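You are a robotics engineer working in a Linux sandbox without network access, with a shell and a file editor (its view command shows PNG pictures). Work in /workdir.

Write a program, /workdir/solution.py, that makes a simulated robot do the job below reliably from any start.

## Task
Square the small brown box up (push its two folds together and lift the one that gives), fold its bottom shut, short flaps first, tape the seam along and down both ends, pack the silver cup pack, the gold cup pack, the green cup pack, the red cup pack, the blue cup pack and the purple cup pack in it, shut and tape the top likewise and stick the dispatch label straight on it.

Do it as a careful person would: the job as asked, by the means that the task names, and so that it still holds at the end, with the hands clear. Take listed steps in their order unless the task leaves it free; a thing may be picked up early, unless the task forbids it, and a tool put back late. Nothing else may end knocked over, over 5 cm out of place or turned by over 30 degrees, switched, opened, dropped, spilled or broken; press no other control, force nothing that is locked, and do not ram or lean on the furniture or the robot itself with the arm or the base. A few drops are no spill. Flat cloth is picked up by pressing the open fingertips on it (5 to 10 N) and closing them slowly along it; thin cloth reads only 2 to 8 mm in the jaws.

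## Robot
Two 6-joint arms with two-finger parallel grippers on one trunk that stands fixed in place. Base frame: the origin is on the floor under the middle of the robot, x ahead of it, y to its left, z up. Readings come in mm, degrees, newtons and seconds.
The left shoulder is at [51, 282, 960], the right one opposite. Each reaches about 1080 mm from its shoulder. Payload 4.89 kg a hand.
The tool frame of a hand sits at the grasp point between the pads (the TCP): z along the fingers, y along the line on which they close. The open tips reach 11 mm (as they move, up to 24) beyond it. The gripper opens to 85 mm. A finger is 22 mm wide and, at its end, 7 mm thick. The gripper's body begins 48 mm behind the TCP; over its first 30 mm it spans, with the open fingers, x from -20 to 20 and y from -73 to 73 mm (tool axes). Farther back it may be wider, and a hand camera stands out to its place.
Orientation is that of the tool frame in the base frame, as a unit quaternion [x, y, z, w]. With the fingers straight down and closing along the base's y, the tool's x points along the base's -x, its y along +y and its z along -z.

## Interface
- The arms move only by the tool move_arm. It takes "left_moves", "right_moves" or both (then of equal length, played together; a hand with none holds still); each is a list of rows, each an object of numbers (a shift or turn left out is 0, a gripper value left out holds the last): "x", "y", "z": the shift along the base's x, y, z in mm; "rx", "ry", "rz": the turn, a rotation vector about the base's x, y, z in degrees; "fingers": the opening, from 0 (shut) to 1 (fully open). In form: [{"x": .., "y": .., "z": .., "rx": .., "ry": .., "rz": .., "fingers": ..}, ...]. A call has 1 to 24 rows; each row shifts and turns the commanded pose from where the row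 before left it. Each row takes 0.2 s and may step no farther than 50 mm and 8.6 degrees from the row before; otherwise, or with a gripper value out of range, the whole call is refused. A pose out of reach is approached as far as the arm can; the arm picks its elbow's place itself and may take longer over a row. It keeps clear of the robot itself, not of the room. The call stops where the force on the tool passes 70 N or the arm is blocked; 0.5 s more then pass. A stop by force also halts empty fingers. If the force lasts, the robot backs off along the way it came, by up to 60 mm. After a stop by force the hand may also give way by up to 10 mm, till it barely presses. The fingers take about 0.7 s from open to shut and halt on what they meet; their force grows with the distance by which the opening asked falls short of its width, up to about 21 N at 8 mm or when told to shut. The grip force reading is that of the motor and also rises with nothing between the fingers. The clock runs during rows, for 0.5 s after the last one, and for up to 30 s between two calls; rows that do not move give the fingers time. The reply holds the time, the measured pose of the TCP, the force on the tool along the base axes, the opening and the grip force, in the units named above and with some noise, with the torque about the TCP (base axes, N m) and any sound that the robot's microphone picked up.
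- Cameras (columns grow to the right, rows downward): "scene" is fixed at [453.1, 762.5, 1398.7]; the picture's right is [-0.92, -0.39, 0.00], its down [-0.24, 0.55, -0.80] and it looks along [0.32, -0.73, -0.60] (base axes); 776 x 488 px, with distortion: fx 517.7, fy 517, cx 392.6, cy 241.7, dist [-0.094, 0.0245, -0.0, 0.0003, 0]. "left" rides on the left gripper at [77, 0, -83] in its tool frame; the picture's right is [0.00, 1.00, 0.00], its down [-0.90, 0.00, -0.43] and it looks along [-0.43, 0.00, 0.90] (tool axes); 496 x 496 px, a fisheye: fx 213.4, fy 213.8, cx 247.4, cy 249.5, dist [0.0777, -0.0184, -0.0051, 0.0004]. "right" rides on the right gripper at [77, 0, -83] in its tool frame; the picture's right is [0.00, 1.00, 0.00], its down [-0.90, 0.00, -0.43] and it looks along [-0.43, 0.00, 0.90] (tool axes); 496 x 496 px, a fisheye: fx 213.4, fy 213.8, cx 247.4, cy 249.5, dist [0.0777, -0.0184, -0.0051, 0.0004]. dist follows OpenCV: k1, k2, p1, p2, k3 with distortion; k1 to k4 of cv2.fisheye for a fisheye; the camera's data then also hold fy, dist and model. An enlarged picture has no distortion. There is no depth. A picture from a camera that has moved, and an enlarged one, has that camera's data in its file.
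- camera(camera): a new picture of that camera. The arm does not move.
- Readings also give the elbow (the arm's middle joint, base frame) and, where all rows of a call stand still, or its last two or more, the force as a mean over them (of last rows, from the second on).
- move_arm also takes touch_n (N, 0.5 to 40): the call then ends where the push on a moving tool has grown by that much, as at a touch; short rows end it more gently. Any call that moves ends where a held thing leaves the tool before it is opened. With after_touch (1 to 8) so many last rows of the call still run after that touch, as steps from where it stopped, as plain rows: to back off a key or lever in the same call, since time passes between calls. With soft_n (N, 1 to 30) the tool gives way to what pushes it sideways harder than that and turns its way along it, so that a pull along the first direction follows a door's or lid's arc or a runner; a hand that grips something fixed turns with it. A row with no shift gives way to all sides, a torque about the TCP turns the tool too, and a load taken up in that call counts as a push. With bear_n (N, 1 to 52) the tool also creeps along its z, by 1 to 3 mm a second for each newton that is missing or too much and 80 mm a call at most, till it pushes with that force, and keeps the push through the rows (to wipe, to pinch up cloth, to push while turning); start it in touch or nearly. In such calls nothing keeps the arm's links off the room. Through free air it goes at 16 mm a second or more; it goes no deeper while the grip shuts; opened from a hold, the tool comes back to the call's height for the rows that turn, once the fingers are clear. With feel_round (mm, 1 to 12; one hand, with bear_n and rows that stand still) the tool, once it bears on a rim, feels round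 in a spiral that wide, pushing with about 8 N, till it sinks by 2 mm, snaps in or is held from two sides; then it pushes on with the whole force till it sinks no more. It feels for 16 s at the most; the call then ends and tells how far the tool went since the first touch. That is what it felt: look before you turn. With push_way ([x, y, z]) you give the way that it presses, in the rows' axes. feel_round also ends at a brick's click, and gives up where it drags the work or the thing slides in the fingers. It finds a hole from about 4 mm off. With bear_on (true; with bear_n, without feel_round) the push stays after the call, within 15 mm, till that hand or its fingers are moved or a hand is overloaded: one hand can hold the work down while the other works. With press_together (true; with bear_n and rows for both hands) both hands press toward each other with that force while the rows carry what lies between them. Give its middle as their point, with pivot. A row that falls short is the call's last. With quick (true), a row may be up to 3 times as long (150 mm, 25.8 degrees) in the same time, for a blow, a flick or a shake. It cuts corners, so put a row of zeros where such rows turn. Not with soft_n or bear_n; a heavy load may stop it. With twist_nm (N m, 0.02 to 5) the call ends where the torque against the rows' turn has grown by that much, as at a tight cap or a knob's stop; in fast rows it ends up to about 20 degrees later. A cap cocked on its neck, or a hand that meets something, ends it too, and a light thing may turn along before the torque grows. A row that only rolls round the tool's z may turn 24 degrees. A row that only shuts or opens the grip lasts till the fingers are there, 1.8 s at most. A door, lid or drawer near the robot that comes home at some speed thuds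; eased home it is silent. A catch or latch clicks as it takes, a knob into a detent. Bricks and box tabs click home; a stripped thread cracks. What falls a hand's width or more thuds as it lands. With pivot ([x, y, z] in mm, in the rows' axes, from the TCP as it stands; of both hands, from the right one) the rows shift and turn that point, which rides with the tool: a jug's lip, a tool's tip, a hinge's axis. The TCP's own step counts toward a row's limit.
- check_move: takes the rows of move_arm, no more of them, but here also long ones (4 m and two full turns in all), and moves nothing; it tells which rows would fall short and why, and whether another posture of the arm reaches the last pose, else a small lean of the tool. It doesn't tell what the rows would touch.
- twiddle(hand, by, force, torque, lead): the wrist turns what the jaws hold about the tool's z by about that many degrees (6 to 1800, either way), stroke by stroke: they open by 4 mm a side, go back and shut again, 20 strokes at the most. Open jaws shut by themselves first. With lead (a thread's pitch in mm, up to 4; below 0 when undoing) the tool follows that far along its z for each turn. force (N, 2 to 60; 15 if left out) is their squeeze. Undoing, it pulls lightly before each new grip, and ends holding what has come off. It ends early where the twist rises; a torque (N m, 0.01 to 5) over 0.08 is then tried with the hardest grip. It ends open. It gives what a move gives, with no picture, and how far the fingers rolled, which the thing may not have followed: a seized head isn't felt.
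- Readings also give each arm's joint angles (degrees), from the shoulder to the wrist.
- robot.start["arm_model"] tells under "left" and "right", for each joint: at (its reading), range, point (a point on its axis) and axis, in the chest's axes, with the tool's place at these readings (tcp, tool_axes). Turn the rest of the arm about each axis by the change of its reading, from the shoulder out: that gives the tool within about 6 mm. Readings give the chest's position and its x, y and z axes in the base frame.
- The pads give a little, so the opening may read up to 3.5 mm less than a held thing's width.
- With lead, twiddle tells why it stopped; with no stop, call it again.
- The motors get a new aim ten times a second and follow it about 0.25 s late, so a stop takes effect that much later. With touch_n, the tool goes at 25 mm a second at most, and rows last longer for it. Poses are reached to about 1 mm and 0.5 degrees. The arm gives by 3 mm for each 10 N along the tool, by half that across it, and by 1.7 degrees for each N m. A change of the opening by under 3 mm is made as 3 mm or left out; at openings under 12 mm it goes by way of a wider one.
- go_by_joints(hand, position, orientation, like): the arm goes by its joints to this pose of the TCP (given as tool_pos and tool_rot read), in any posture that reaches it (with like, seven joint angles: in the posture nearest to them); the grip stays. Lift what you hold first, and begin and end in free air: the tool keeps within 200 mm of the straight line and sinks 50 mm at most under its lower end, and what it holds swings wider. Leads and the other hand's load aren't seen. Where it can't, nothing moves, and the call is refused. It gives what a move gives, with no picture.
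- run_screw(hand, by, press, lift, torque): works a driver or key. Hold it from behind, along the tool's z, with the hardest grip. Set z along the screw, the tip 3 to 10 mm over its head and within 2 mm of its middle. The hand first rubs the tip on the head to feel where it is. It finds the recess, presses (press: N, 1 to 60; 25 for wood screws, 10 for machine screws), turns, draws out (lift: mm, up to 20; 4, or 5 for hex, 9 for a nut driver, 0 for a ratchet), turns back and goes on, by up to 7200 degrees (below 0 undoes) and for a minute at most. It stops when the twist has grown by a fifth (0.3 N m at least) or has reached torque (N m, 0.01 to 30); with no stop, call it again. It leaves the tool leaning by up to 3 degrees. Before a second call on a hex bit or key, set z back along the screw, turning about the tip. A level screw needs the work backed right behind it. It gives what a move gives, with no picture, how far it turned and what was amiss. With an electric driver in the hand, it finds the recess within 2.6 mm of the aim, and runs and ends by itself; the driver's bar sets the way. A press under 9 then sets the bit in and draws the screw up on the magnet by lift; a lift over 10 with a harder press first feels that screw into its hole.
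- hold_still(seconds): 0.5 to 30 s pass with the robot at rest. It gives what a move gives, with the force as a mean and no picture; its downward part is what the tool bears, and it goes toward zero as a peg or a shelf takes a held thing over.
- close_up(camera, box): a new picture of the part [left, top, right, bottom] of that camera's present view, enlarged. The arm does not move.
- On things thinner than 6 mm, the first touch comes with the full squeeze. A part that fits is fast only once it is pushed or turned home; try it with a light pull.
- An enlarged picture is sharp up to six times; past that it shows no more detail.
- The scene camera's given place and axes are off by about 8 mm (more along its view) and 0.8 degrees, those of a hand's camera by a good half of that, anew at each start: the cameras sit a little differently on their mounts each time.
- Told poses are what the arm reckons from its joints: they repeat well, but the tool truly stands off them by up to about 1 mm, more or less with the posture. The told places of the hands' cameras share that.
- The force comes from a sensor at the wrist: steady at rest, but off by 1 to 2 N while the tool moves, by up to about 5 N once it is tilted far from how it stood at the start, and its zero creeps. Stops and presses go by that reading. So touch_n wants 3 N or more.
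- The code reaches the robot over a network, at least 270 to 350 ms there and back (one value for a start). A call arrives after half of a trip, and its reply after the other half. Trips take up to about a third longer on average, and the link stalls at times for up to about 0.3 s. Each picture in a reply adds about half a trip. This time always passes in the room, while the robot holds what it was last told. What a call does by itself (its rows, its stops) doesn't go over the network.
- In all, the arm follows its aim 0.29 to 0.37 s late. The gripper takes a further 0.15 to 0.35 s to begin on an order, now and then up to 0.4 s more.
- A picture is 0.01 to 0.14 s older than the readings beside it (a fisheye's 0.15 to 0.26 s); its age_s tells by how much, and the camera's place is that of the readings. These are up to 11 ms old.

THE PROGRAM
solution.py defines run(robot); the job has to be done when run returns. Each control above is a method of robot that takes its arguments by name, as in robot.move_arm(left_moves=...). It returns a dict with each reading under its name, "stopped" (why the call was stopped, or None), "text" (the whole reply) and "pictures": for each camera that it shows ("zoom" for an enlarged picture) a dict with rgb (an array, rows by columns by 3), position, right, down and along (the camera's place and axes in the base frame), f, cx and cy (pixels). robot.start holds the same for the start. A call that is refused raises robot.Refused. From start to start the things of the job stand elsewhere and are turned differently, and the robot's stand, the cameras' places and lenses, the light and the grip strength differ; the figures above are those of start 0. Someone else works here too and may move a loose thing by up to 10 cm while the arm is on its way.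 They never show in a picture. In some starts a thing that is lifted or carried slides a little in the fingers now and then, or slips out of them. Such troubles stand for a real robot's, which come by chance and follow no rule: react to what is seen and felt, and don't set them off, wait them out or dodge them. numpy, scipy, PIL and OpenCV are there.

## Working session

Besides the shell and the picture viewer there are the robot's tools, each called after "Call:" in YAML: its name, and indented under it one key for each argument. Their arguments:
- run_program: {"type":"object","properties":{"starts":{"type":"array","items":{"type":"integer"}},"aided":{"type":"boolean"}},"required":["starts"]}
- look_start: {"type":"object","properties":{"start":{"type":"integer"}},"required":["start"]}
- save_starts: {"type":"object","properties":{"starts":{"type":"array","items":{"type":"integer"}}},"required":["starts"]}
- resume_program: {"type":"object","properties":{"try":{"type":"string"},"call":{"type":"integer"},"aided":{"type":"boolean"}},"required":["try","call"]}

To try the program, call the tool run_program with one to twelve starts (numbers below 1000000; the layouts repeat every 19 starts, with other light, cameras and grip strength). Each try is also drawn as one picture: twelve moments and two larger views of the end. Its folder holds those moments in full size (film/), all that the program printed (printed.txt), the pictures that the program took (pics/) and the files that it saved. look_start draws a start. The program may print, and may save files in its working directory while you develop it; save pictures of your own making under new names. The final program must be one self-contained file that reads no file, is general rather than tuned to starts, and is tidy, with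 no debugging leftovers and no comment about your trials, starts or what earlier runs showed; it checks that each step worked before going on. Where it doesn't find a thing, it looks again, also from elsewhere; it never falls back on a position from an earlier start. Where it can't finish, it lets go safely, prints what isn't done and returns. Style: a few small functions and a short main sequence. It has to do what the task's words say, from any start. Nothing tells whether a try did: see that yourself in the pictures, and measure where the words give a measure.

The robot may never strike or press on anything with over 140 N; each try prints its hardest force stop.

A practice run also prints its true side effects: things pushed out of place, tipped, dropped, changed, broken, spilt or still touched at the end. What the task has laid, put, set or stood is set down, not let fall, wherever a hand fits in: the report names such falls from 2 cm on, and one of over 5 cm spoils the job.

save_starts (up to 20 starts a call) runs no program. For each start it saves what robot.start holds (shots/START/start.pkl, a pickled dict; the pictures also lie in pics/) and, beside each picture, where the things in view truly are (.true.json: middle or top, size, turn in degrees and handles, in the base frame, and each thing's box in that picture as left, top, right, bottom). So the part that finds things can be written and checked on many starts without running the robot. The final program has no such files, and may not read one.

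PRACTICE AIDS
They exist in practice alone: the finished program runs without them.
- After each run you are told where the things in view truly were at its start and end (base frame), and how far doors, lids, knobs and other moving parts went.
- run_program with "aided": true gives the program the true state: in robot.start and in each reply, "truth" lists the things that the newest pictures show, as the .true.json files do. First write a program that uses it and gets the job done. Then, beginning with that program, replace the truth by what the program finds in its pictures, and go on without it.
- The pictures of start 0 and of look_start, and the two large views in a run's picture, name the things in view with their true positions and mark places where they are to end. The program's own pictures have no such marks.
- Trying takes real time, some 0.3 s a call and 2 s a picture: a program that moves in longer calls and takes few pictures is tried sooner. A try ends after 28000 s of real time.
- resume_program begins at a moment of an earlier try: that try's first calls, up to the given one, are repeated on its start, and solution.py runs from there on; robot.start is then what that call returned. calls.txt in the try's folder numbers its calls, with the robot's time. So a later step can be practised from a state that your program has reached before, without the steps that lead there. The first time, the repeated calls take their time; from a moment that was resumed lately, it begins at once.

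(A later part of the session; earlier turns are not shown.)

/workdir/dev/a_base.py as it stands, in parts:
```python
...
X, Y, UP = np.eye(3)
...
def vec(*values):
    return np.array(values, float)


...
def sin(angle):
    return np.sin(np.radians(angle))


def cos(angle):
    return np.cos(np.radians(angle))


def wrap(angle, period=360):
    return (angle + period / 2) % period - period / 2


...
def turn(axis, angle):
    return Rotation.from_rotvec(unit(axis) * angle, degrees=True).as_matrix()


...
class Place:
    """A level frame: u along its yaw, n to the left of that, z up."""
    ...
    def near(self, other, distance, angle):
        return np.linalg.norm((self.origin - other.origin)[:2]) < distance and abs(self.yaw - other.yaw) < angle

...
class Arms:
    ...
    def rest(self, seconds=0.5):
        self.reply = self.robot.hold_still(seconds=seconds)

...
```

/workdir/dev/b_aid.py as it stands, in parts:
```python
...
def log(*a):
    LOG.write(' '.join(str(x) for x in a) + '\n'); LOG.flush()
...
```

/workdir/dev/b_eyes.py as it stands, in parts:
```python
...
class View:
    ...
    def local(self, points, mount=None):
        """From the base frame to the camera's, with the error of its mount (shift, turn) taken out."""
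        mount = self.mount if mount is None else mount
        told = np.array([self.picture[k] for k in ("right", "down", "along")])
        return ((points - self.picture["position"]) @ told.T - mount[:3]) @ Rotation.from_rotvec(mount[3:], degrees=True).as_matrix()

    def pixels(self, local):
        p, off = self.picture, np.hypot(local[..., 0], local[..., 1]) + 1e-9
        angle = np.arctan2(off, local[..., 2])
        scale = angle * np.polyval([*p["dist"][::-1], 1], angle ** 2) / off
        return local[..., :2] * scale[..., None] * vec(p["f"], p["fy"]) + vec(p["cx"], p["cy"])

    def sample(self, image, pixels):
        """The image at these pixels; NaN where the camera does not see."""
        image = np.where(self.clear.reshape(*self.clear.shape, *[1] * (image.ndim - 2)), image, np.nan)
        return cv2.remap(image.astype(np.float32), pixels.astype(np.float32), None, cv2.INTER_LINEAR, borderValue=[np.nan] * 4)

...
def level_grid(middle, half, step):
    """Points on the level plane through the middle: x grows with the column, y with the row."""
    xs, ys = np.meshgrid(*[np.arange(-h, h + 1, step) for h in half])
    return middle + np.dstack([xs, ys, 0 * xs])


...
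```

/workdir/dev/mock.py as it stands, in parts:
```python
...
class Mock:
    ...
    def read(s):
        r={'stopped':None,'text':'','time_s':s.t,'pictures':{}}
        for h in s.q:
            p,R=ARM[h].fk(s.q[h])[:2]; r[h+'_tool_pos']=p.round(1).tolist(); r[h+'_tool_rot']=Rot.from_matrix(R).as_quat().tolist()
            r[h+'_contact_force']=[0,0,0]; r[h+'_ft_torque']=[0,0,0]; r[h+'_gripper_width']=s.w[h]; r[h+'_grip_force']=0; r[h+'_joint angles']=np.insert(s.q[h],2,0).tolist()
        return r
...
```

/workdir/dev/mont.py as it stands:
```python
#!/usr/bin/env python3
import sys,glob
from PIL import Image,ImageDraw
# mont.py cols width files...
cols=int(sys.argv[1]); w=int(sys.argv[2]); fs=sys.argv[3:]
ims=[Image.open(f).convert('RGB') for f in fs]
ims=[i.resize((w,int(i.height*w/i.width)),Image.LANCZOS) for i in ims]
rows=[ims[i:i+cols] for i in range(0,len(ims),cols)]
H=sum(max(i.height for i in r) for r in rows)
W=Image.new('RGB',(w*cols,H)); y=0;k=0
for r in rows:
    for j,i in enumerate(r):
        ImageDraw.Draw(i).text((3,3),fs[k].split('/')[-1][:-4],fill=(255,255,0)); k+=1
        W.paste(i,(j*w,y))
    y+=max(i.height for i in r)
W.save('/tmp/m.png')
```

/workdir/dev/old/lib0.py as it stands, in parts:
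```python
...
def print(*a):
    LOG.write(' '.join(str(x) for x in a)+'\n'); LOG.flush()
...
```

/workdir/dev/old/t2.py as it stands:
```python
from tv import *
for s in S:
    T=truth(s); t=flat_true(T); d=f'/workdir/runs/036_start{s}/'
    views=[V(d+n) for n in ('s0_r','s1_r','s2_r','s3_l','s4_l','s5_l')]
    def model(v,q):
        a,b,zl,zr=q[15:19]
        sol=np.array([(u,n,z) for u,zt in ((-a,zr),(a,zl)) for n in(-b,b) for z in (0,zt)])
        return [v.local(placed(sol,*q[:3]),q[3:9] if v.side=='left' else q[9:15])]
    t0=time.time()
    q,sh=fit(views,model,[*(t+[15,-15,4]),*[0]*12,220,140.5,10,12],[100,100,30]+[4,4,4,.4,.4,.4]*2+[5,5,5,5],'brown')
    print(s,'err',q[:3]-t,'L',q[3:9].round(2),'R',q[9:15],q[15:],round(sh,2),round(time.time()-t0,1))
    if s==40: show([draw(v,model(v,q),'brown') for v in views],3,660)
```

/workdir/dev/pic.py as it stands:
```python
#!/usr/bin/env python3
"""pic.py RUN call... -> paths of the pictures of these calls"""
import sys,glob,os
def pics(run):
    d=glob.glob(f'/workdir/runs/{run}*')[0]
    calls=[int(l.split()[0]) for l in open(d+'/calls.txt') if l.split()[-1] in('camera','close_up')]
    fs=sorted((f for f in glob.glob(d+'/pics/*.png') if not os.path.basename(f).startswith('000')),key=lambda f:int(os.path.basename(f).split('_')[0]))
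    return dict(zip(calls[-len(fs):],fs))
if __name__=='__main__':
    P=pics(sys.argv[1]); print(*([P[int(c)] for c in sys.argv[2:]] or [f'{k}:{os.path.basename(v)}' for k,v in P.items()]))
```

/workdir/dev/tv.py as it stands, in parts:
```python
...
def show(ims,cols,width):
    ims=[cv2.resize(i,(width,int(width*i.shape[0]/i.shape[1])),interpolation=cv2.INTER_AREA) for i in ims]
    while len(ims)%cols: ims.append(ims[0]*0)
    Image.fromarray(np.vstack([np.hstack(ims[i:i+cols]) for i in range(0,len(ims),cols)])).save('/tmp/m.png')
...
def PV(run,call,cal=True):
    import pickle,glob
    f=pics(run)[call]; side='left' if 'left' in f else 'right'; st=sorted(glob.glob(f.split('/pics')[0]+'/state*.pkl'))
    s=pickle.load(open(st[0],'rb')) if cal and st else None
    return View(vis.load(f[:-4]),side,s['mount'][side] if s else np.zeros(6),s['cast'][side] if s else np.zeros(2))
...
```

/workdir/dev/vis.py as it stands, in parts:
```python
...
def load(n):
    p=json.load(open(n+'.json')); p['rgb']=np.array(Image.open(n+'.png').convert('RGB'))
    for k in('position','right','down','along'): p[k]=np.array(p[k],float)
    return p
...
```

```bash
cd /workdir/dev
for s in 21 26 28 30 31 33 35 36; do echo "--- $s"; sed -n '/STEP 5/,$p' ../runs/050_start$s/log.txt | grep "rows\|  T [a-z]\|skipped" | sed 's/\.0,/,/g; s/\.0\]/]/' | awk '/rows/{print; c=$1; next} $2==c{print}' | cut -c1-90 | paste - - 2>/dev/null | head -0; python3 - <<E
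import re
L=open('/workdir/runs/050_start$s/log.txt').read().split('STEP 5')[1].split('\n'); c=None; out=''
for l in L:
    if ' rows ' in l: c=l.split()[0]; out+='\n'+l
    elif l.startswith('  T ') and l.split()[1]==c: out+='  ->'+l[3+len(c)+1:].replace('.0','')
print('\n'.join(x for x in out.split('\n') if x and 'None' not in x))
E
done
```

```text
--- 21
silver (305, 10) rows 27 drop 5 [674.7 -29.7 899. ]  -> [643, 9, 766] 4 90 
gold (265, 10) rows 23 drop 10 [ 748.4    1.4 1006. ]  -> [896, -64, 766] -103 90 
red (325, 10) rows 26 drop 21 [628.8 143.9 953. ]  -> [606, 198, 773] 180 90 IN
purple (95, 10) rows 23 drop 12 [ 725.5   -9.1 1006. ]  -> [846, 24, 766] -59 90 
--- 26
silver (325, 10) rows 25 drop 17 [ 699.5   93.9 1006. ]  -> [755, 178, 773] -41 90 IN
gold (265, 10) rows 22 drop 15 [ 719.5  178.4 1006. ]  -> [610, 131, 773] -5 90 IN
green (155, 10) rows 28 drop 17 [ 752.3  -32.2 1006. ]  -> [874, -81, 774] 5 180 
red (325, 10) rows 26 drop 17 [ 664.9   76.1 1006. ]  -> [686, 180, 769] 2 90 IN
purple (95, 10) rows 24 drop 19 [654.5  79.3 953. ]  -> [616, 68, 773] -92 90 IN
--- 28
gold (265, 10) rows 22 drop 12 [ 735.6   76.9 1006. ]  -> [688, 192, 772] -111 94 IN
red (325, 10) rows 26 drop 10 [760.  -60.  952.5]  -> [760, -58, 774] -78 0 
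blue (225, 10) rows 27 drop 12 [ 760.  -60. 1006.]  -> [863, -74, 766] -96 90 
purple (95, 10) rows 24 drop 10 [760.  -60.  952.5]
--- 30
silver (315, 10) rows 25 drop 2 [ 698.5 -185.   899. ]
red (325, 10) rows 28 drop 5 [ 718.8 -194.1  899. ]  -> [671, -288, 765] -33 90 
blue (265, 10) rows 27 drop 5 [ 816.2 -137.5  899. ]  -> [815, -213, 774] -146 0 
purple (95, 10) rows 26 drop 13 [760.  -60.  979.2]  -> [760, -61, 774] 179 0 
--- 31
silver (325, 10) rows 25 drop 18 [ 686.7  124.6 1006. ]  -> [701, 164, 769] -2 90 IN
gold (265, 10) rows 24 drop 13 [ 741.9   42.2 1006. ]
--- 33
silver (325, 10) rows 25 drop 3 [683.3 -87.1 899. ]  -> [736, -19, 765] -29 90 
gold (215, 10) rows 28 drop 8 [765.4 -58.1 899. ]  -> [819, -135, 766] 67 90 
blue (275, 10) rows 25 drop 19 [656.4 178.3 979.5]  -> [654, 185, 781] -13 0 IN
purple (95, 10) rows 26 drop 7 [ 809.9 -129.4  899. ]
--- 35
gold (265, 10) rows 22 drop 5 [760.  -60.  925.8]  -> [881, -72, 766] -100 90 
red (325, 10) rows 26 drop 15 [ 702.4   19.8 1006. ]  -> [589, -43, 766] -84 91 
blue (265, 10) rows 25 drop 8 [760.  -60.  952.5]  -> [797, -21, 766] -28 90 
purple (95, 10) rows 24 drop 17 [ 653.9   75.4 1006. ]  -> [678, -106, 774] -4 180 
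--- 36
silver (325, 10) rows 25 drop 15 [ 723.4   32.8 1006. ]
gold (265, 10) rows 22 drop 4 [760. -60. 899.]  -> [669, -30, 766] 57 90 
red (325, 10) rows 28 drop 22 [626.1 131.7 979.5]  -> [624, 177, 773] 2 90 IN
blue (265, 10) rows 27 drop 13 [ 746.8  -29.7 1006. ]  -> [933, -47, 774] 15 180 
purple (135, 10) rows 25 drop 5 [ 798. -124.  899.]  -> [740, -171, 766] 121 90 
```

```bash
cd /workdir/dev; python3 - <<'E'
import json
for s in (21,26,28,30,33,35,36):
    D=json.load(open(f'/workdir/runs/050_start{s}/drops.json'))
    for c in ('silver','gold','green','red','blue','purple'):
        h=[(k[:2],[int(x) for x in D[k][c]['centre']],int(D[k][c]['yaw']),D[k][c]['tilt']) for k in D if c in D[k] and D[k][c]['tilt']>3]
        if len(h)>1: print(s,c,*h)
D=json.load(open(f'/workdir/runs/050_start35/drops.json')); print(D['blue']['blue'],D['blue']['_calls'],D['purple']['_calls'])
E
./mont.py 3 500 $(./pic.py 050_start35 $(python3 -c "
import json;D=json.load(open('/workdir/runs/050_start35/drops.json'));P=D['purple']['_calls'];Q=D['blue']['_calls'];print(P[0],P[1],P[2],Q[6],P[6])")) $(./pic.py 050_start26 $(python3 -c "
import json;D=json.load(open('/workdir/runs/050_start26/drops.json'));print(D['purple']['_calls'][4])"))
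```

```text
21 silver ('si', [643, 9, 766], 4, 90) ('go', [644, 9, 765], 4, 90) ('re', [644, 9, 765], 4, 90) ('pu', [589, 17, 766], 172, 90)
21 gold ('go', [896, -64, 766], -103, 90) ('re', [896, -64, 766], -103, 90) ('pu', [883, -134, 766], 79, 90)
21 green ('go', [888, -6, 766], 97, 90) ('re', [888, -6, 766], 97, 90) ('pu', [897, -43, 766], 105, 90)
21 red ('re', [606, 198, 773], 180, 90) ('pu', [606, 199, 773], 180, 90)
26 silver ('si', [755, 178, 773], -41, 90) ('go', [805, 160, 773], -18, 90) ('gr', [805, 160, 773], -18, 90) ('re', [805, 160, 773], -18, 90) ('pu', [805, 160, 773], -18, 90)
26 gold ('go', [610, 131, 773], -5, 90) ('gr', [610, 131, 773], -5, 90) ('re', [610, 131, 773], -5, 90) ('pu', [608, 132, 773], -7, 90)
26 green ('gr', [874, -81, 774], 5, 180) ('re', [874, -81, 774], 5, 180) ('pu', [874, -81, 774], 5, 180)
26 red ('re', [686, 180, 769], 2, 90) ('pu', [686, 180, 769], 2, 90)
28 gold ('go', [688, 192, 772], -111, 94) ('re', [688, 192, 772], -110, 94) ('bl', [688, 192, 772], -110, 94) ('pu', [688, 192, 772], -110, 94)
28 blue ('bl', [863, -74, 766], -96, 90) ('pu', [863, -74, 766], -96, 90)
30 silver ('si', [627, -109, 26], -101, 90) ('re', [627, -109, 26], -101, 90) ('bl', [627, -109, 26], -101, 90) ('pu', [627, -109, 26], -101, 90)
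30 red ('re', [671, -288, 765], -33, 90) ('bl', [671, -288, 765], -33, 90) ('pu', [671, -288, 765], -33, 90)
33 silver ('si', [736, -19, 765], -29, 90) ('go', [724, -34, 766], -60, 90) ('bl', [724, -34, 766], -60, 90) ('pu', [724, -34, 766], -60, 90)
33 gold ('go', [819, -135, 766], 67, 90) ('bl', [819, -135, 766], 67, 90) ('pu', [918, 165, 765], 70, 90)
35 gold ('go', [881, -72, 766], -100, 90) ('re', [879, -76, 765], -102, 90) ('bl', [878, -101, 766], 82, 90) ('pu', [878, -101, 766], 82, 90)
35 red ('re', [589, -43, 766], -84, 91) ('bl', [589, -43, 766], -84, 91) ('pu', [589, -43, 766], -84, 91)
35 blue ('bl', [797, -21, 766], -28, 90) ('pu', [797, -21, 766], -28, 90)
36 silver ('si', [307, -218, 26], -30, 90) ('go', [307, -218, 26], -30, 90) ('re', [307, -218, 26], -30, 90) ('bl', [307, -218, 26], -30, 90) ('pu', [307, -218, 26], -30, 90)
36 gold ('go', [669, -30, 766], 57, 90) ('re', [669, -30, 766], 57, 90) ('bl', [669, -30, 766], 57, 90) ('pu', [669, -30, 766], 57, 90)
36 red ('re', [624, 177, 773], 2, 90) ('bl', [624, 177, 773], 2, 90) ('pu', [624, 177, 773], 2, 90)
36 blue ('bl', [933, -47, 774], 15, 180) ('pu', [933, -47, 774], 15, 180)
{'name': 'blue cup pack', 'centre': [797.0, -21.0, 766.0], 'size': [52.0, 52.0, 68.0], 'yaw': -28.0, 'tilt': 90, 'foot_top_z': [731.0, 801.0]} [326, 329, 332, 335, 339, 342, 346, 349] [366, 369, 372, 375, 379, 382, 386, 389]
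```

View /tmp/m.png

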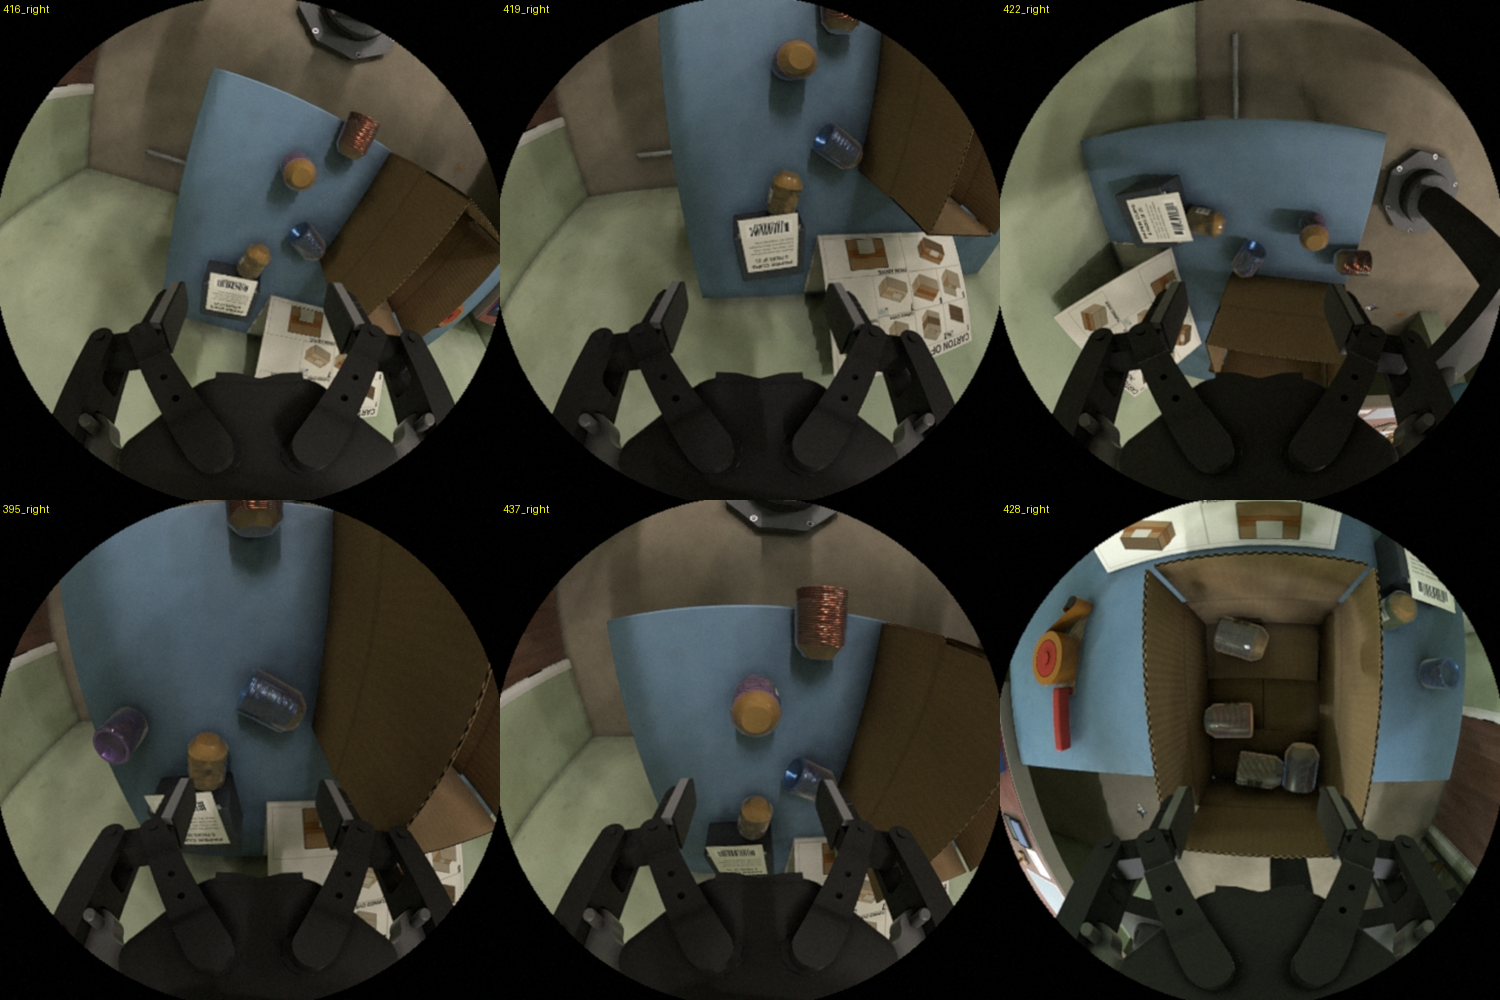

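```bash
cd /workdir/dev
for r in 041 050; do for f in ../runs/${r}_*/log.txt; do sed -n '/STEP 5/,/STEP 6/p' $f | grep "left the tool" | cut -c1-70 | sed "s|^|$(basename $(dirname $f))|"; done; done; for f in ../runs/041_*/log.txt; do grep "left the tool\|STEP" $f | grep -B1 "left the tool" | grep STEP | cut -c1-12; done | sort | uniq -c; grep "cup, way" ../runs/041_*/log.txt | sed 's/.* w//' | sort | uniq -c; grep -A3 "#303\|#346" ../runs/041_start27/calls.txt | head -3; sed -n '300,306p' ../runs/041_start27/calls.txt | cut -c1-200
```

```text
041_start24   ! #230 move_arm 490.8 stopped in row 1 (right hand): the held thing
041_start24   ! #280 move_arm 576.2 stopped in row 1 (right hand): the held thing
041_start24   ! #317 move_arm 642.8 stopped in row 9 (right hand): the held thing
041_start26   ! #233 move_arm 495.5 stopped in row 1 (right hand): the held thing
041_start27   ! #273 move_arm 585.8 stopped in row 1 (right hand): the held thing
041_start27   ! #303 move_arm 640.7 heard: thud stopped in row 10 (right hand): t
041_start28   ! #239 move_arm 508.2 stopped in row 1 (right hand): the held thing
041_start29   ! #216 move_arm 469.1 stopped in row 10 (right hand): the held thin
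041_start29   ! #238 move_arm 505.5 stopped in row 1 (right hand): the held thing
041_start29   ! #313 move_arm 639.2 stopped in row 1 (right hand): the held thing
041_start29   ! #346 move_arm 693.2 heard: thud stopped in row 9 (right hand): th
041_start30   ! #275 move_arm 579.3 stopped in row 1 (right hand): the held thing
041_start30   ! #302 move_arm 631.3 stopped in row 1 (right hand): the held thing
041_start33   ! #232 move_arm 507.3 stopped in row 8 (right hand): the held thing
041_start35   ! #310 move_arm 643.1 stopped in row 1 (right hand): the held thing
041_start36   ! #202 move_arm 444.3 stopped in row 1 (right hand): the held thing
041_start36   ! #310 move_arm 632.4 stopped in row 1 (right hand): the held thing
050_start28   ! #243 move_arm 514.2 stopped in row 1 (right hand): the held thing
050_start28   ! #293 move_arm 611.3 stopped in row 1 (right hand): the held thing
050_start33   ! #202 move_arm 452.8 stopped in row 1 (right hand): the held thing
050_start33   ! #242 move_arm 523.5 stopped in row 1 (right hand): the held thing
050_start33   ! #282 move_arm 594.8 stopped in row 1 (right hand): the held thing
050_start35   ! #261 move_arm 557.4 stopped in row 1 (right hand): the held thing
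050_start36   ! #208 move_arm 449.2 stopped in row 1 (right hand): the held thing
050_start36   ! #243 move_arm 510.0 stopped in row 3 (right hand): the held thing
050_start36   ! #332 move_arm 673.9 stopped in row 1 (right hand): the held thing
     12 == STEP 0 sq
      1 == STEP 4 tu
      9 == STEP 5 pa
      7 == STEP 8 st
      1 45.6
      2 47.6
      1 47.9
      1 48.3
      4 48.4
      2 48.5
      3 48.6
      3 48.7
     10 48.8
      2 48.9
     10 49.0
     10 49.1
      3 49.2
      8 49.3
      5 49.6
      4 49.7
      1 50.0
      1 58.1
300 635.4 s move_arm
301 636.7 s hold_still
302 637.1 s camera
303 640.7 s move_arm
304 642.0 s move_arm
305 643.4 s hold_still
306 643.9 s camera
```

```bash
cd /workdir/dev; cat > strays.py <<'E'
from tv import *
import glob
CASES=[]
for s in (21,26,28,30,31,33,35,36):
    D=json.load(open(f'/workdir/runs/050_start{s}/drops.json'))
    for k,d in D.items(): CASES.append((s,k,d))
def vs(s,calls): return [PV(f'050_start{s}',c) for c in calls]
def rect(v,mid,half,step=1.):
    g=level_grid(mid,half,step); return v.sample(np.asarray(v.picture['rgb']),v.pixels(v.local(g)))
def gain(im): im=np.nan_to_num(im); return np.clip(im*(170/np.percentile(im,85)),0,255).astype(np.uint8)
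E
cat > /tmp/t.py <<'E'
from strays import *
ims=[]
for s,k in ((26,'purple'),(28,'red'),(21,'red'),(36,'blue')):
    d=[c[2] for c in CASES if c[:2]==(s,k)][0]; B=Place(*d['_box'])
    for v in vs(s,d['_calls'][3:6]): ims.append(gain(rect(v,vec(*B.origin[:2],772),(140,100),.6)))
show(ims,3,500)
E
OMP_NUM_THREADS=1 ./py /tmp/t.py
```

```text
(no output)
```

View /tmp/m.png

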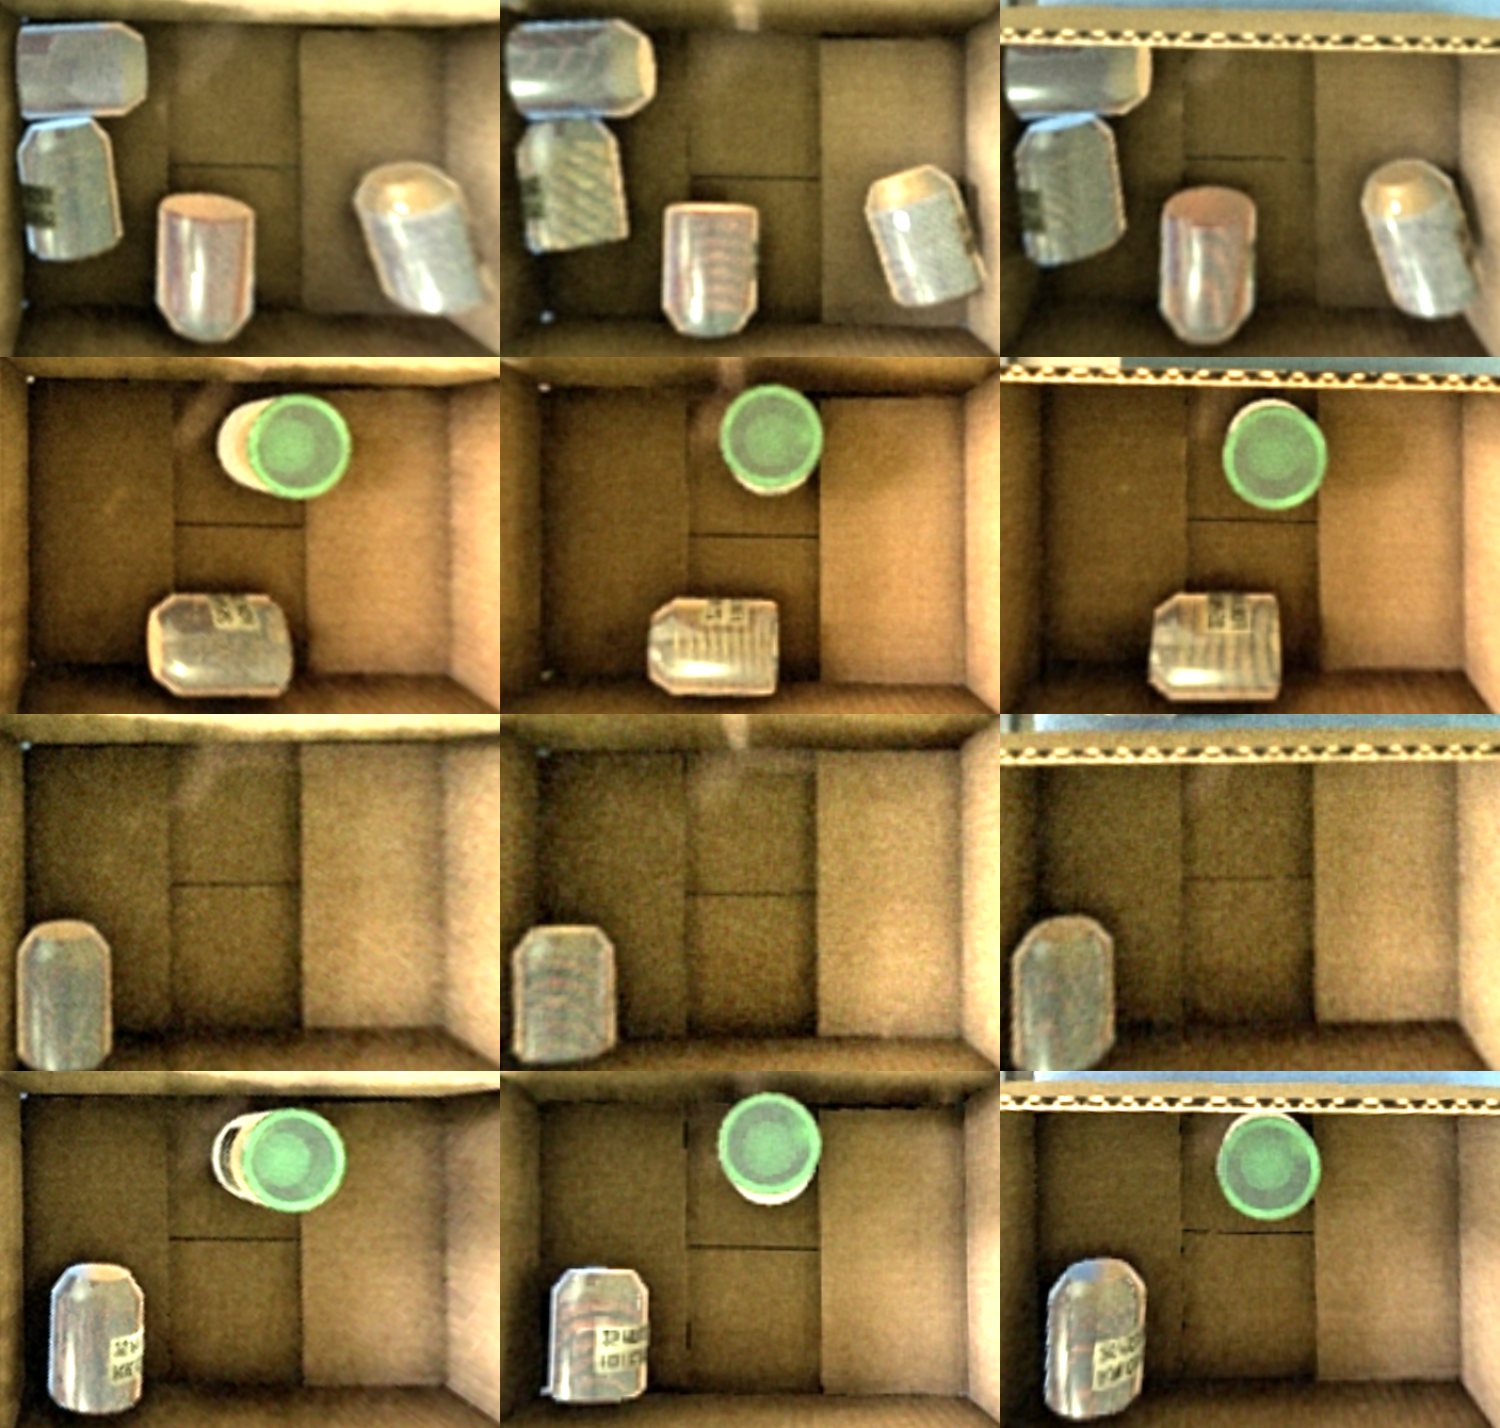

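```bash
cd /workdir/dev; cat > /tmp/t.py <<'E'
from strays import *
def edges_of(view, grid):
    top = view.sample(np.dstack([3 * view.tint, view.light]), view.pixels(view.local(grid)))
    slopes = [np.nan_to_num(cv2.Sobel(cv2.GaussianBlur(top, (0, 0), 1), -1, *way) / 8) for way in ((1, 0), (0, 1))]
    steep = [np.linalg.norm(np.float32(cos(a)) * slopes[0] + np.float32(sin(a)) * slopes[1], axis=2) for a in range(0, 180, 10)]
    return [np.tanh((steep[i] - steep[i - 9]) / 0.05) for i in range(18)]
def shown(edges, outline, yaw=0):
    return np.mean([cv2.warpAffine(edges[(way + yaw) // 10 % 18], np.c_[np.eye(2), -(turn(UP, yaw) @ vec(x, y, 0))[:2]], edges[0].shape[::-1]) for x, y, way in outline], 0)
RIM=[(25*cos(a),25*sin(a),a) for a in range(0,360,10)]
SIDE=[(x,y,90) for x in range(-18,31,6) for y in (-26,26)]+[(34,y,0) for y in (-18,-9,0,9,18)]+[(-34,y,0) for y in (-10,0,10)]+[(-28,21,130),(-28,-21,50),(-25,23.5,130),(-25,-23.5,50)]
def job(c):
    s,k,d=c; B=Place(*d['_box']); out=[]; T={n:t for n,t in d.items() if n[0]!='_' and t['centre'][2]>740}
    for where,views,mid,half in (('table',vs(s,d['_calls'][:3]),vec(790,-130,766),(280,230)),('box',vs(s,d['_calls'][4:5]),vec(*B.origin[:2],772),(140,100))):
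        g=level_grid(mid,half,1); E=[edges_of(v,g) for v in views]
        M=np.array([[shown(e,SIDE,a) for e in E] for a in range(0,360,10)])
        M=np.sort(M,1)[:,-2:].mean(1)
        best,az=M.max(0),M.argmax(0)*10
        gap=B.gap
        ins=(abs((g[...,:2]-B.origin[:2])@B.R[:2,:2])-(130,90)).max(-1)
        best=np.where(ins<-20 if where=='box' else ins>20,best,-1); rest=best.copy()
        for n,t in T.items():
            p=vec(*t['centre'][:2]); near=np.linalg.norm(g[...,:2]-p,axis=2)<45
            if (B.gap(130,90,np.array([[*p,0]]))<0)!=(where=='box') or not near.any(): continue
            i=np.unravel_index(np.where(near,best,-1).argmax(),best.shape); rest[near]=-1
            if 45<t['tilt']<135: out.append(f"{where[0]} {n[:2]} {best[i]:.2f} d{(g[i][:2]-p).astype(int)} a{wrap(az[i]-t['yaw']-90):.0f}")
            else: out.append(f"({best[i]:.2f})")
        i=np.unravel_index(rest.argmax(),rest.shape); out.append(f"[{where[0]} FALSE {rest[i]:.2f} {g[i][:2].astype(int)}]")
    return f'{s} {k[:2]}: '+' '.join(out)
from multiprocessing import Pool
t=time.time()
for r in Pool(2).imap(job,[c for i,c in enumerate(CASES) if c[1] in('gold','purple')]): print(r,flush=True)
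print(time.time()-t)
E
OMP_NUM_THREADS=1 ./py /tmp/t.py
```

```text
21 go: (0.48) t go 0.80 d[-2 -1] a3 t gr 0.66 d[ 8 -2] a-7 (0.68) (0.63) t si 0.69 d[ 3 16] a176 [t FALSE 0.53 [ 986 -160]] [b FALSE 0.60 [725 180]]
21 pu: t bl 0.67 d[-2 10] a-10 t go 0.83 d[12 -2] a1 t gr 0.77 d[4 0] a-175 t pu 0.69 d[4 2] a179 t si 0.38 d[20 12] a58 [t FALSE 0.53 [ 980 -161]] b re 0.74 d[5 2] a-180 [b FALSE 0.57 [796  89]]
26 go: (0.54) (0.72) (0.72) (0.72) [t FALSE 0.54 [1004   40]] b go 0.68 d[-3  0] a5 b si 0.69 d[1 0] a-2 [b FALSE 0.58 [616  68]]
26 pu: (0.49) (0.68) [t FALSE 0.54 [1002   39]] b pu 0.75 d[-9 -4] a12 b re 0.98 d[1 4] a178 b go 0.75 d[-3  0] a-3 b si 0.68 d[ 1 -1] a-2 [b FALSE 0.63 [625 192]]
28 go: (0.51) (0.68) (0.67) (0.75) (0.60) [t FALSE 0.58 [ 658 -165]] b go 0.93 d[0 0] a21 [b FALSE 0.50 [706 138]]
28 pu: t bl 0.63 d[5 3] a176 (0.78) (0.61) [t FALSE 0.50 [1025  -26]] (0.74) b go 0.97 d[-1  0] a20 [b FALSE 0.61 [782  77]]
30 pu: (0.56) (0.79) (0.70) t re 0.83 d[-2 -1] a-177 [t FALSE 0.62 [1002   25]] (0.72) [b FALSE 0.62 [724 178]]
33 go: (0.59) t go 0.94 d[ 3 -1] a-177 (0.66) (0.65) (0.71) t si 0.79 d[-1  2] a0 [t FALSE 0.51 [ 958 -115]] [b FALSE 0.60 [723 166]]
33 pu: (0.75) t si 0.77 d[-1  1] a0 [t FALSE 0.51 [ 717 -128]] (0.80) (0.73) [b FALSE 0.58 [723 164]]
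35 go: (0.48) t go 0.63 d[-26 -36] a40 (0.71) (0.71) (0.71) [t FALSE 0.55 [998  12]] (0.67) [b FALSE 0.56 [708 176]]
35 pu: t bl 0.78 d[4 7] a178 t go 0.79 d[-2 -4] a178 (0.67) t re 0.76 d[-1 -2] a-176 [t FALSE 0.55 [1000   13]] (0.78) (0.75) [b FALSE 0.54 [785  74]]
36 go: (0.53) t go 0.84 d[ 5 -4] a3 (0.74) (0.73) (0.69) [t FALSE 0.63 [989 -60]] [b FALSE 0.55 [714 105]]
36 pu: (0.57) t go 0.82 d[ 5 -3] a3 t pu 0.92 d[0 1] a-1 [t FALSE 0.56 [1014  -61]] (0.75) b re 0.87 d[1 3] a-2 [b FALSE 0.57 [706 157]]
30.170026302337646
```

```bash
cd /workdir/dev; python3 - <<'E'
s=open('/tmp/t.py').read()
s=s.replace("    return [np.tanh((steep[i] - steep[i - 9]) / 0.05) for i in range(18)]","""    rough = cv2.blur(np.min(steep, 0) , (31, 31))
    mean = cv2.blur(np.nan_to_num(top), (31, 31)); plain = np.nanmedian(top[::5, ::5], (0, 1))
    return [np.tanh((steep[i] - steep[i - 9]) / 0.05) for i in range(18)] + [rough, np.linalg.norm(mean[..., :2] - plain[:2], axis=2) / 3, cv2.blur(np.max(steep, 0), (31, 31))]""")
s=s.replace("out.append(f\"{where[0]} {n[:2]} {best[i]:.2f} d{(g[i][:2]-p).astype(int)} a{wrap(az[i]-t['yaw']-90):.0f}\")","out.append(f\"{where[0]} {n[:2]} {best[i]:.2f} {ex(i)}\")")
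s=s.replace("else: out.append(f\"({best[i]:.2f})\")","").replace("{rest[i]:.2f} {g[i][:2].astype(int)}]","{rest[i]:.2f} {ex(i)}]")
s=s.replace("        gap=B.gap\n","        ex=lambda i:'/'.join('%.0f'%(m*np.median([e[j][i] for e in E])) for j,m in((18,1000),(19,100),(20,1000)))\n")
s=s.replace("np.where(ins<-20 if where=='box' else ins>20,best,-1)","np.where(ins<-20 if where=='box' else (ins>20)&(g[...,0]<930),best,-1)")
open('/tmp/t2.py','w').write(s)
E
OMP_NUM_THREADS=1 ./py /tmp/t2.py
```

```text
21 go: t go 0.80 13/21/56 t gr 0.66 12/13/37 t si 0.69 15/5/46 [t FALSE 0.53 15/24/38] [b FALSE 0.60 19/11/65]
21 pu: t bl 0.67 15/8/44 t go 0.83 13/23/38 t gr 0.77 12/17/47 t pu 0.69 15/9/59 t si 0.38 19/4/63 [t FALSE 0.53 13/23/36] b re 0.74 18/30/49 [b FALSE 0.57 12/6/35]
26 go: [t FALSE 0.49 11/26/67] b go 0.68 14/24/43 b si 0.69 9/38/47 [b FALSE 0.58 18/7/53]
26 pu: [t FALSE 0.42 5/18/13] b pu 0.75 13/34/37 b re 0.98 12/24/43 b go 0.75 13/19/42 b si 0.68 9/32/47 [b FALSE 0.63 18/9/60]
28 go: [t FALSE 0.58 5/28/16] b go 0.93 13/25/55 [b FALSE 0.50 13/13/47]
28 pu: t bl 0.63 10/15/33 [t FALSE 0.48 7/14/18] b go 0.97 12/24/55 [b FALSE 0.61 10/6/35]
30 pu: t re 0.83 16/29/48 [t FALSE 0.49 13/21/78] [b FALSE 0.62 18/11/51]
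33 go: t go 0.94 12/35/35 t si 0.79 13/12/74 [t FALSE 0.48 4/23/11] [b FALSE 0.60 12/13/42]
33 pu: t si 0.77 12/14/76 [t FALSE 0.51 7/16/23] [b FALSE 0.58 12/17/41]
35 go: t go 0.63 10/41/40 [t FALSE 0.49 6/19/17] [b FALSE 0.56 16/10/53]
35 pu: t bl 0.78 9/11/34 t go 0.79 12/37/45 t re 0.76 21/35/72 [t FALSE 0.46 8/20/19] [b FALSE 0.54 12/8/35]
36 go: t go 0.84 20/38/92 [t FALSE 0.48 6/10/56] [b FALSE 0.55 11/4/34]
36 pu: t go 0.82 19/37/91 t pu 0.92 14/15/99 [t FALSE 0.50 6/11/67] b re 0.87 19/25/72 [b FALSE 0.57 13/12/40]
29.91215181350708
```

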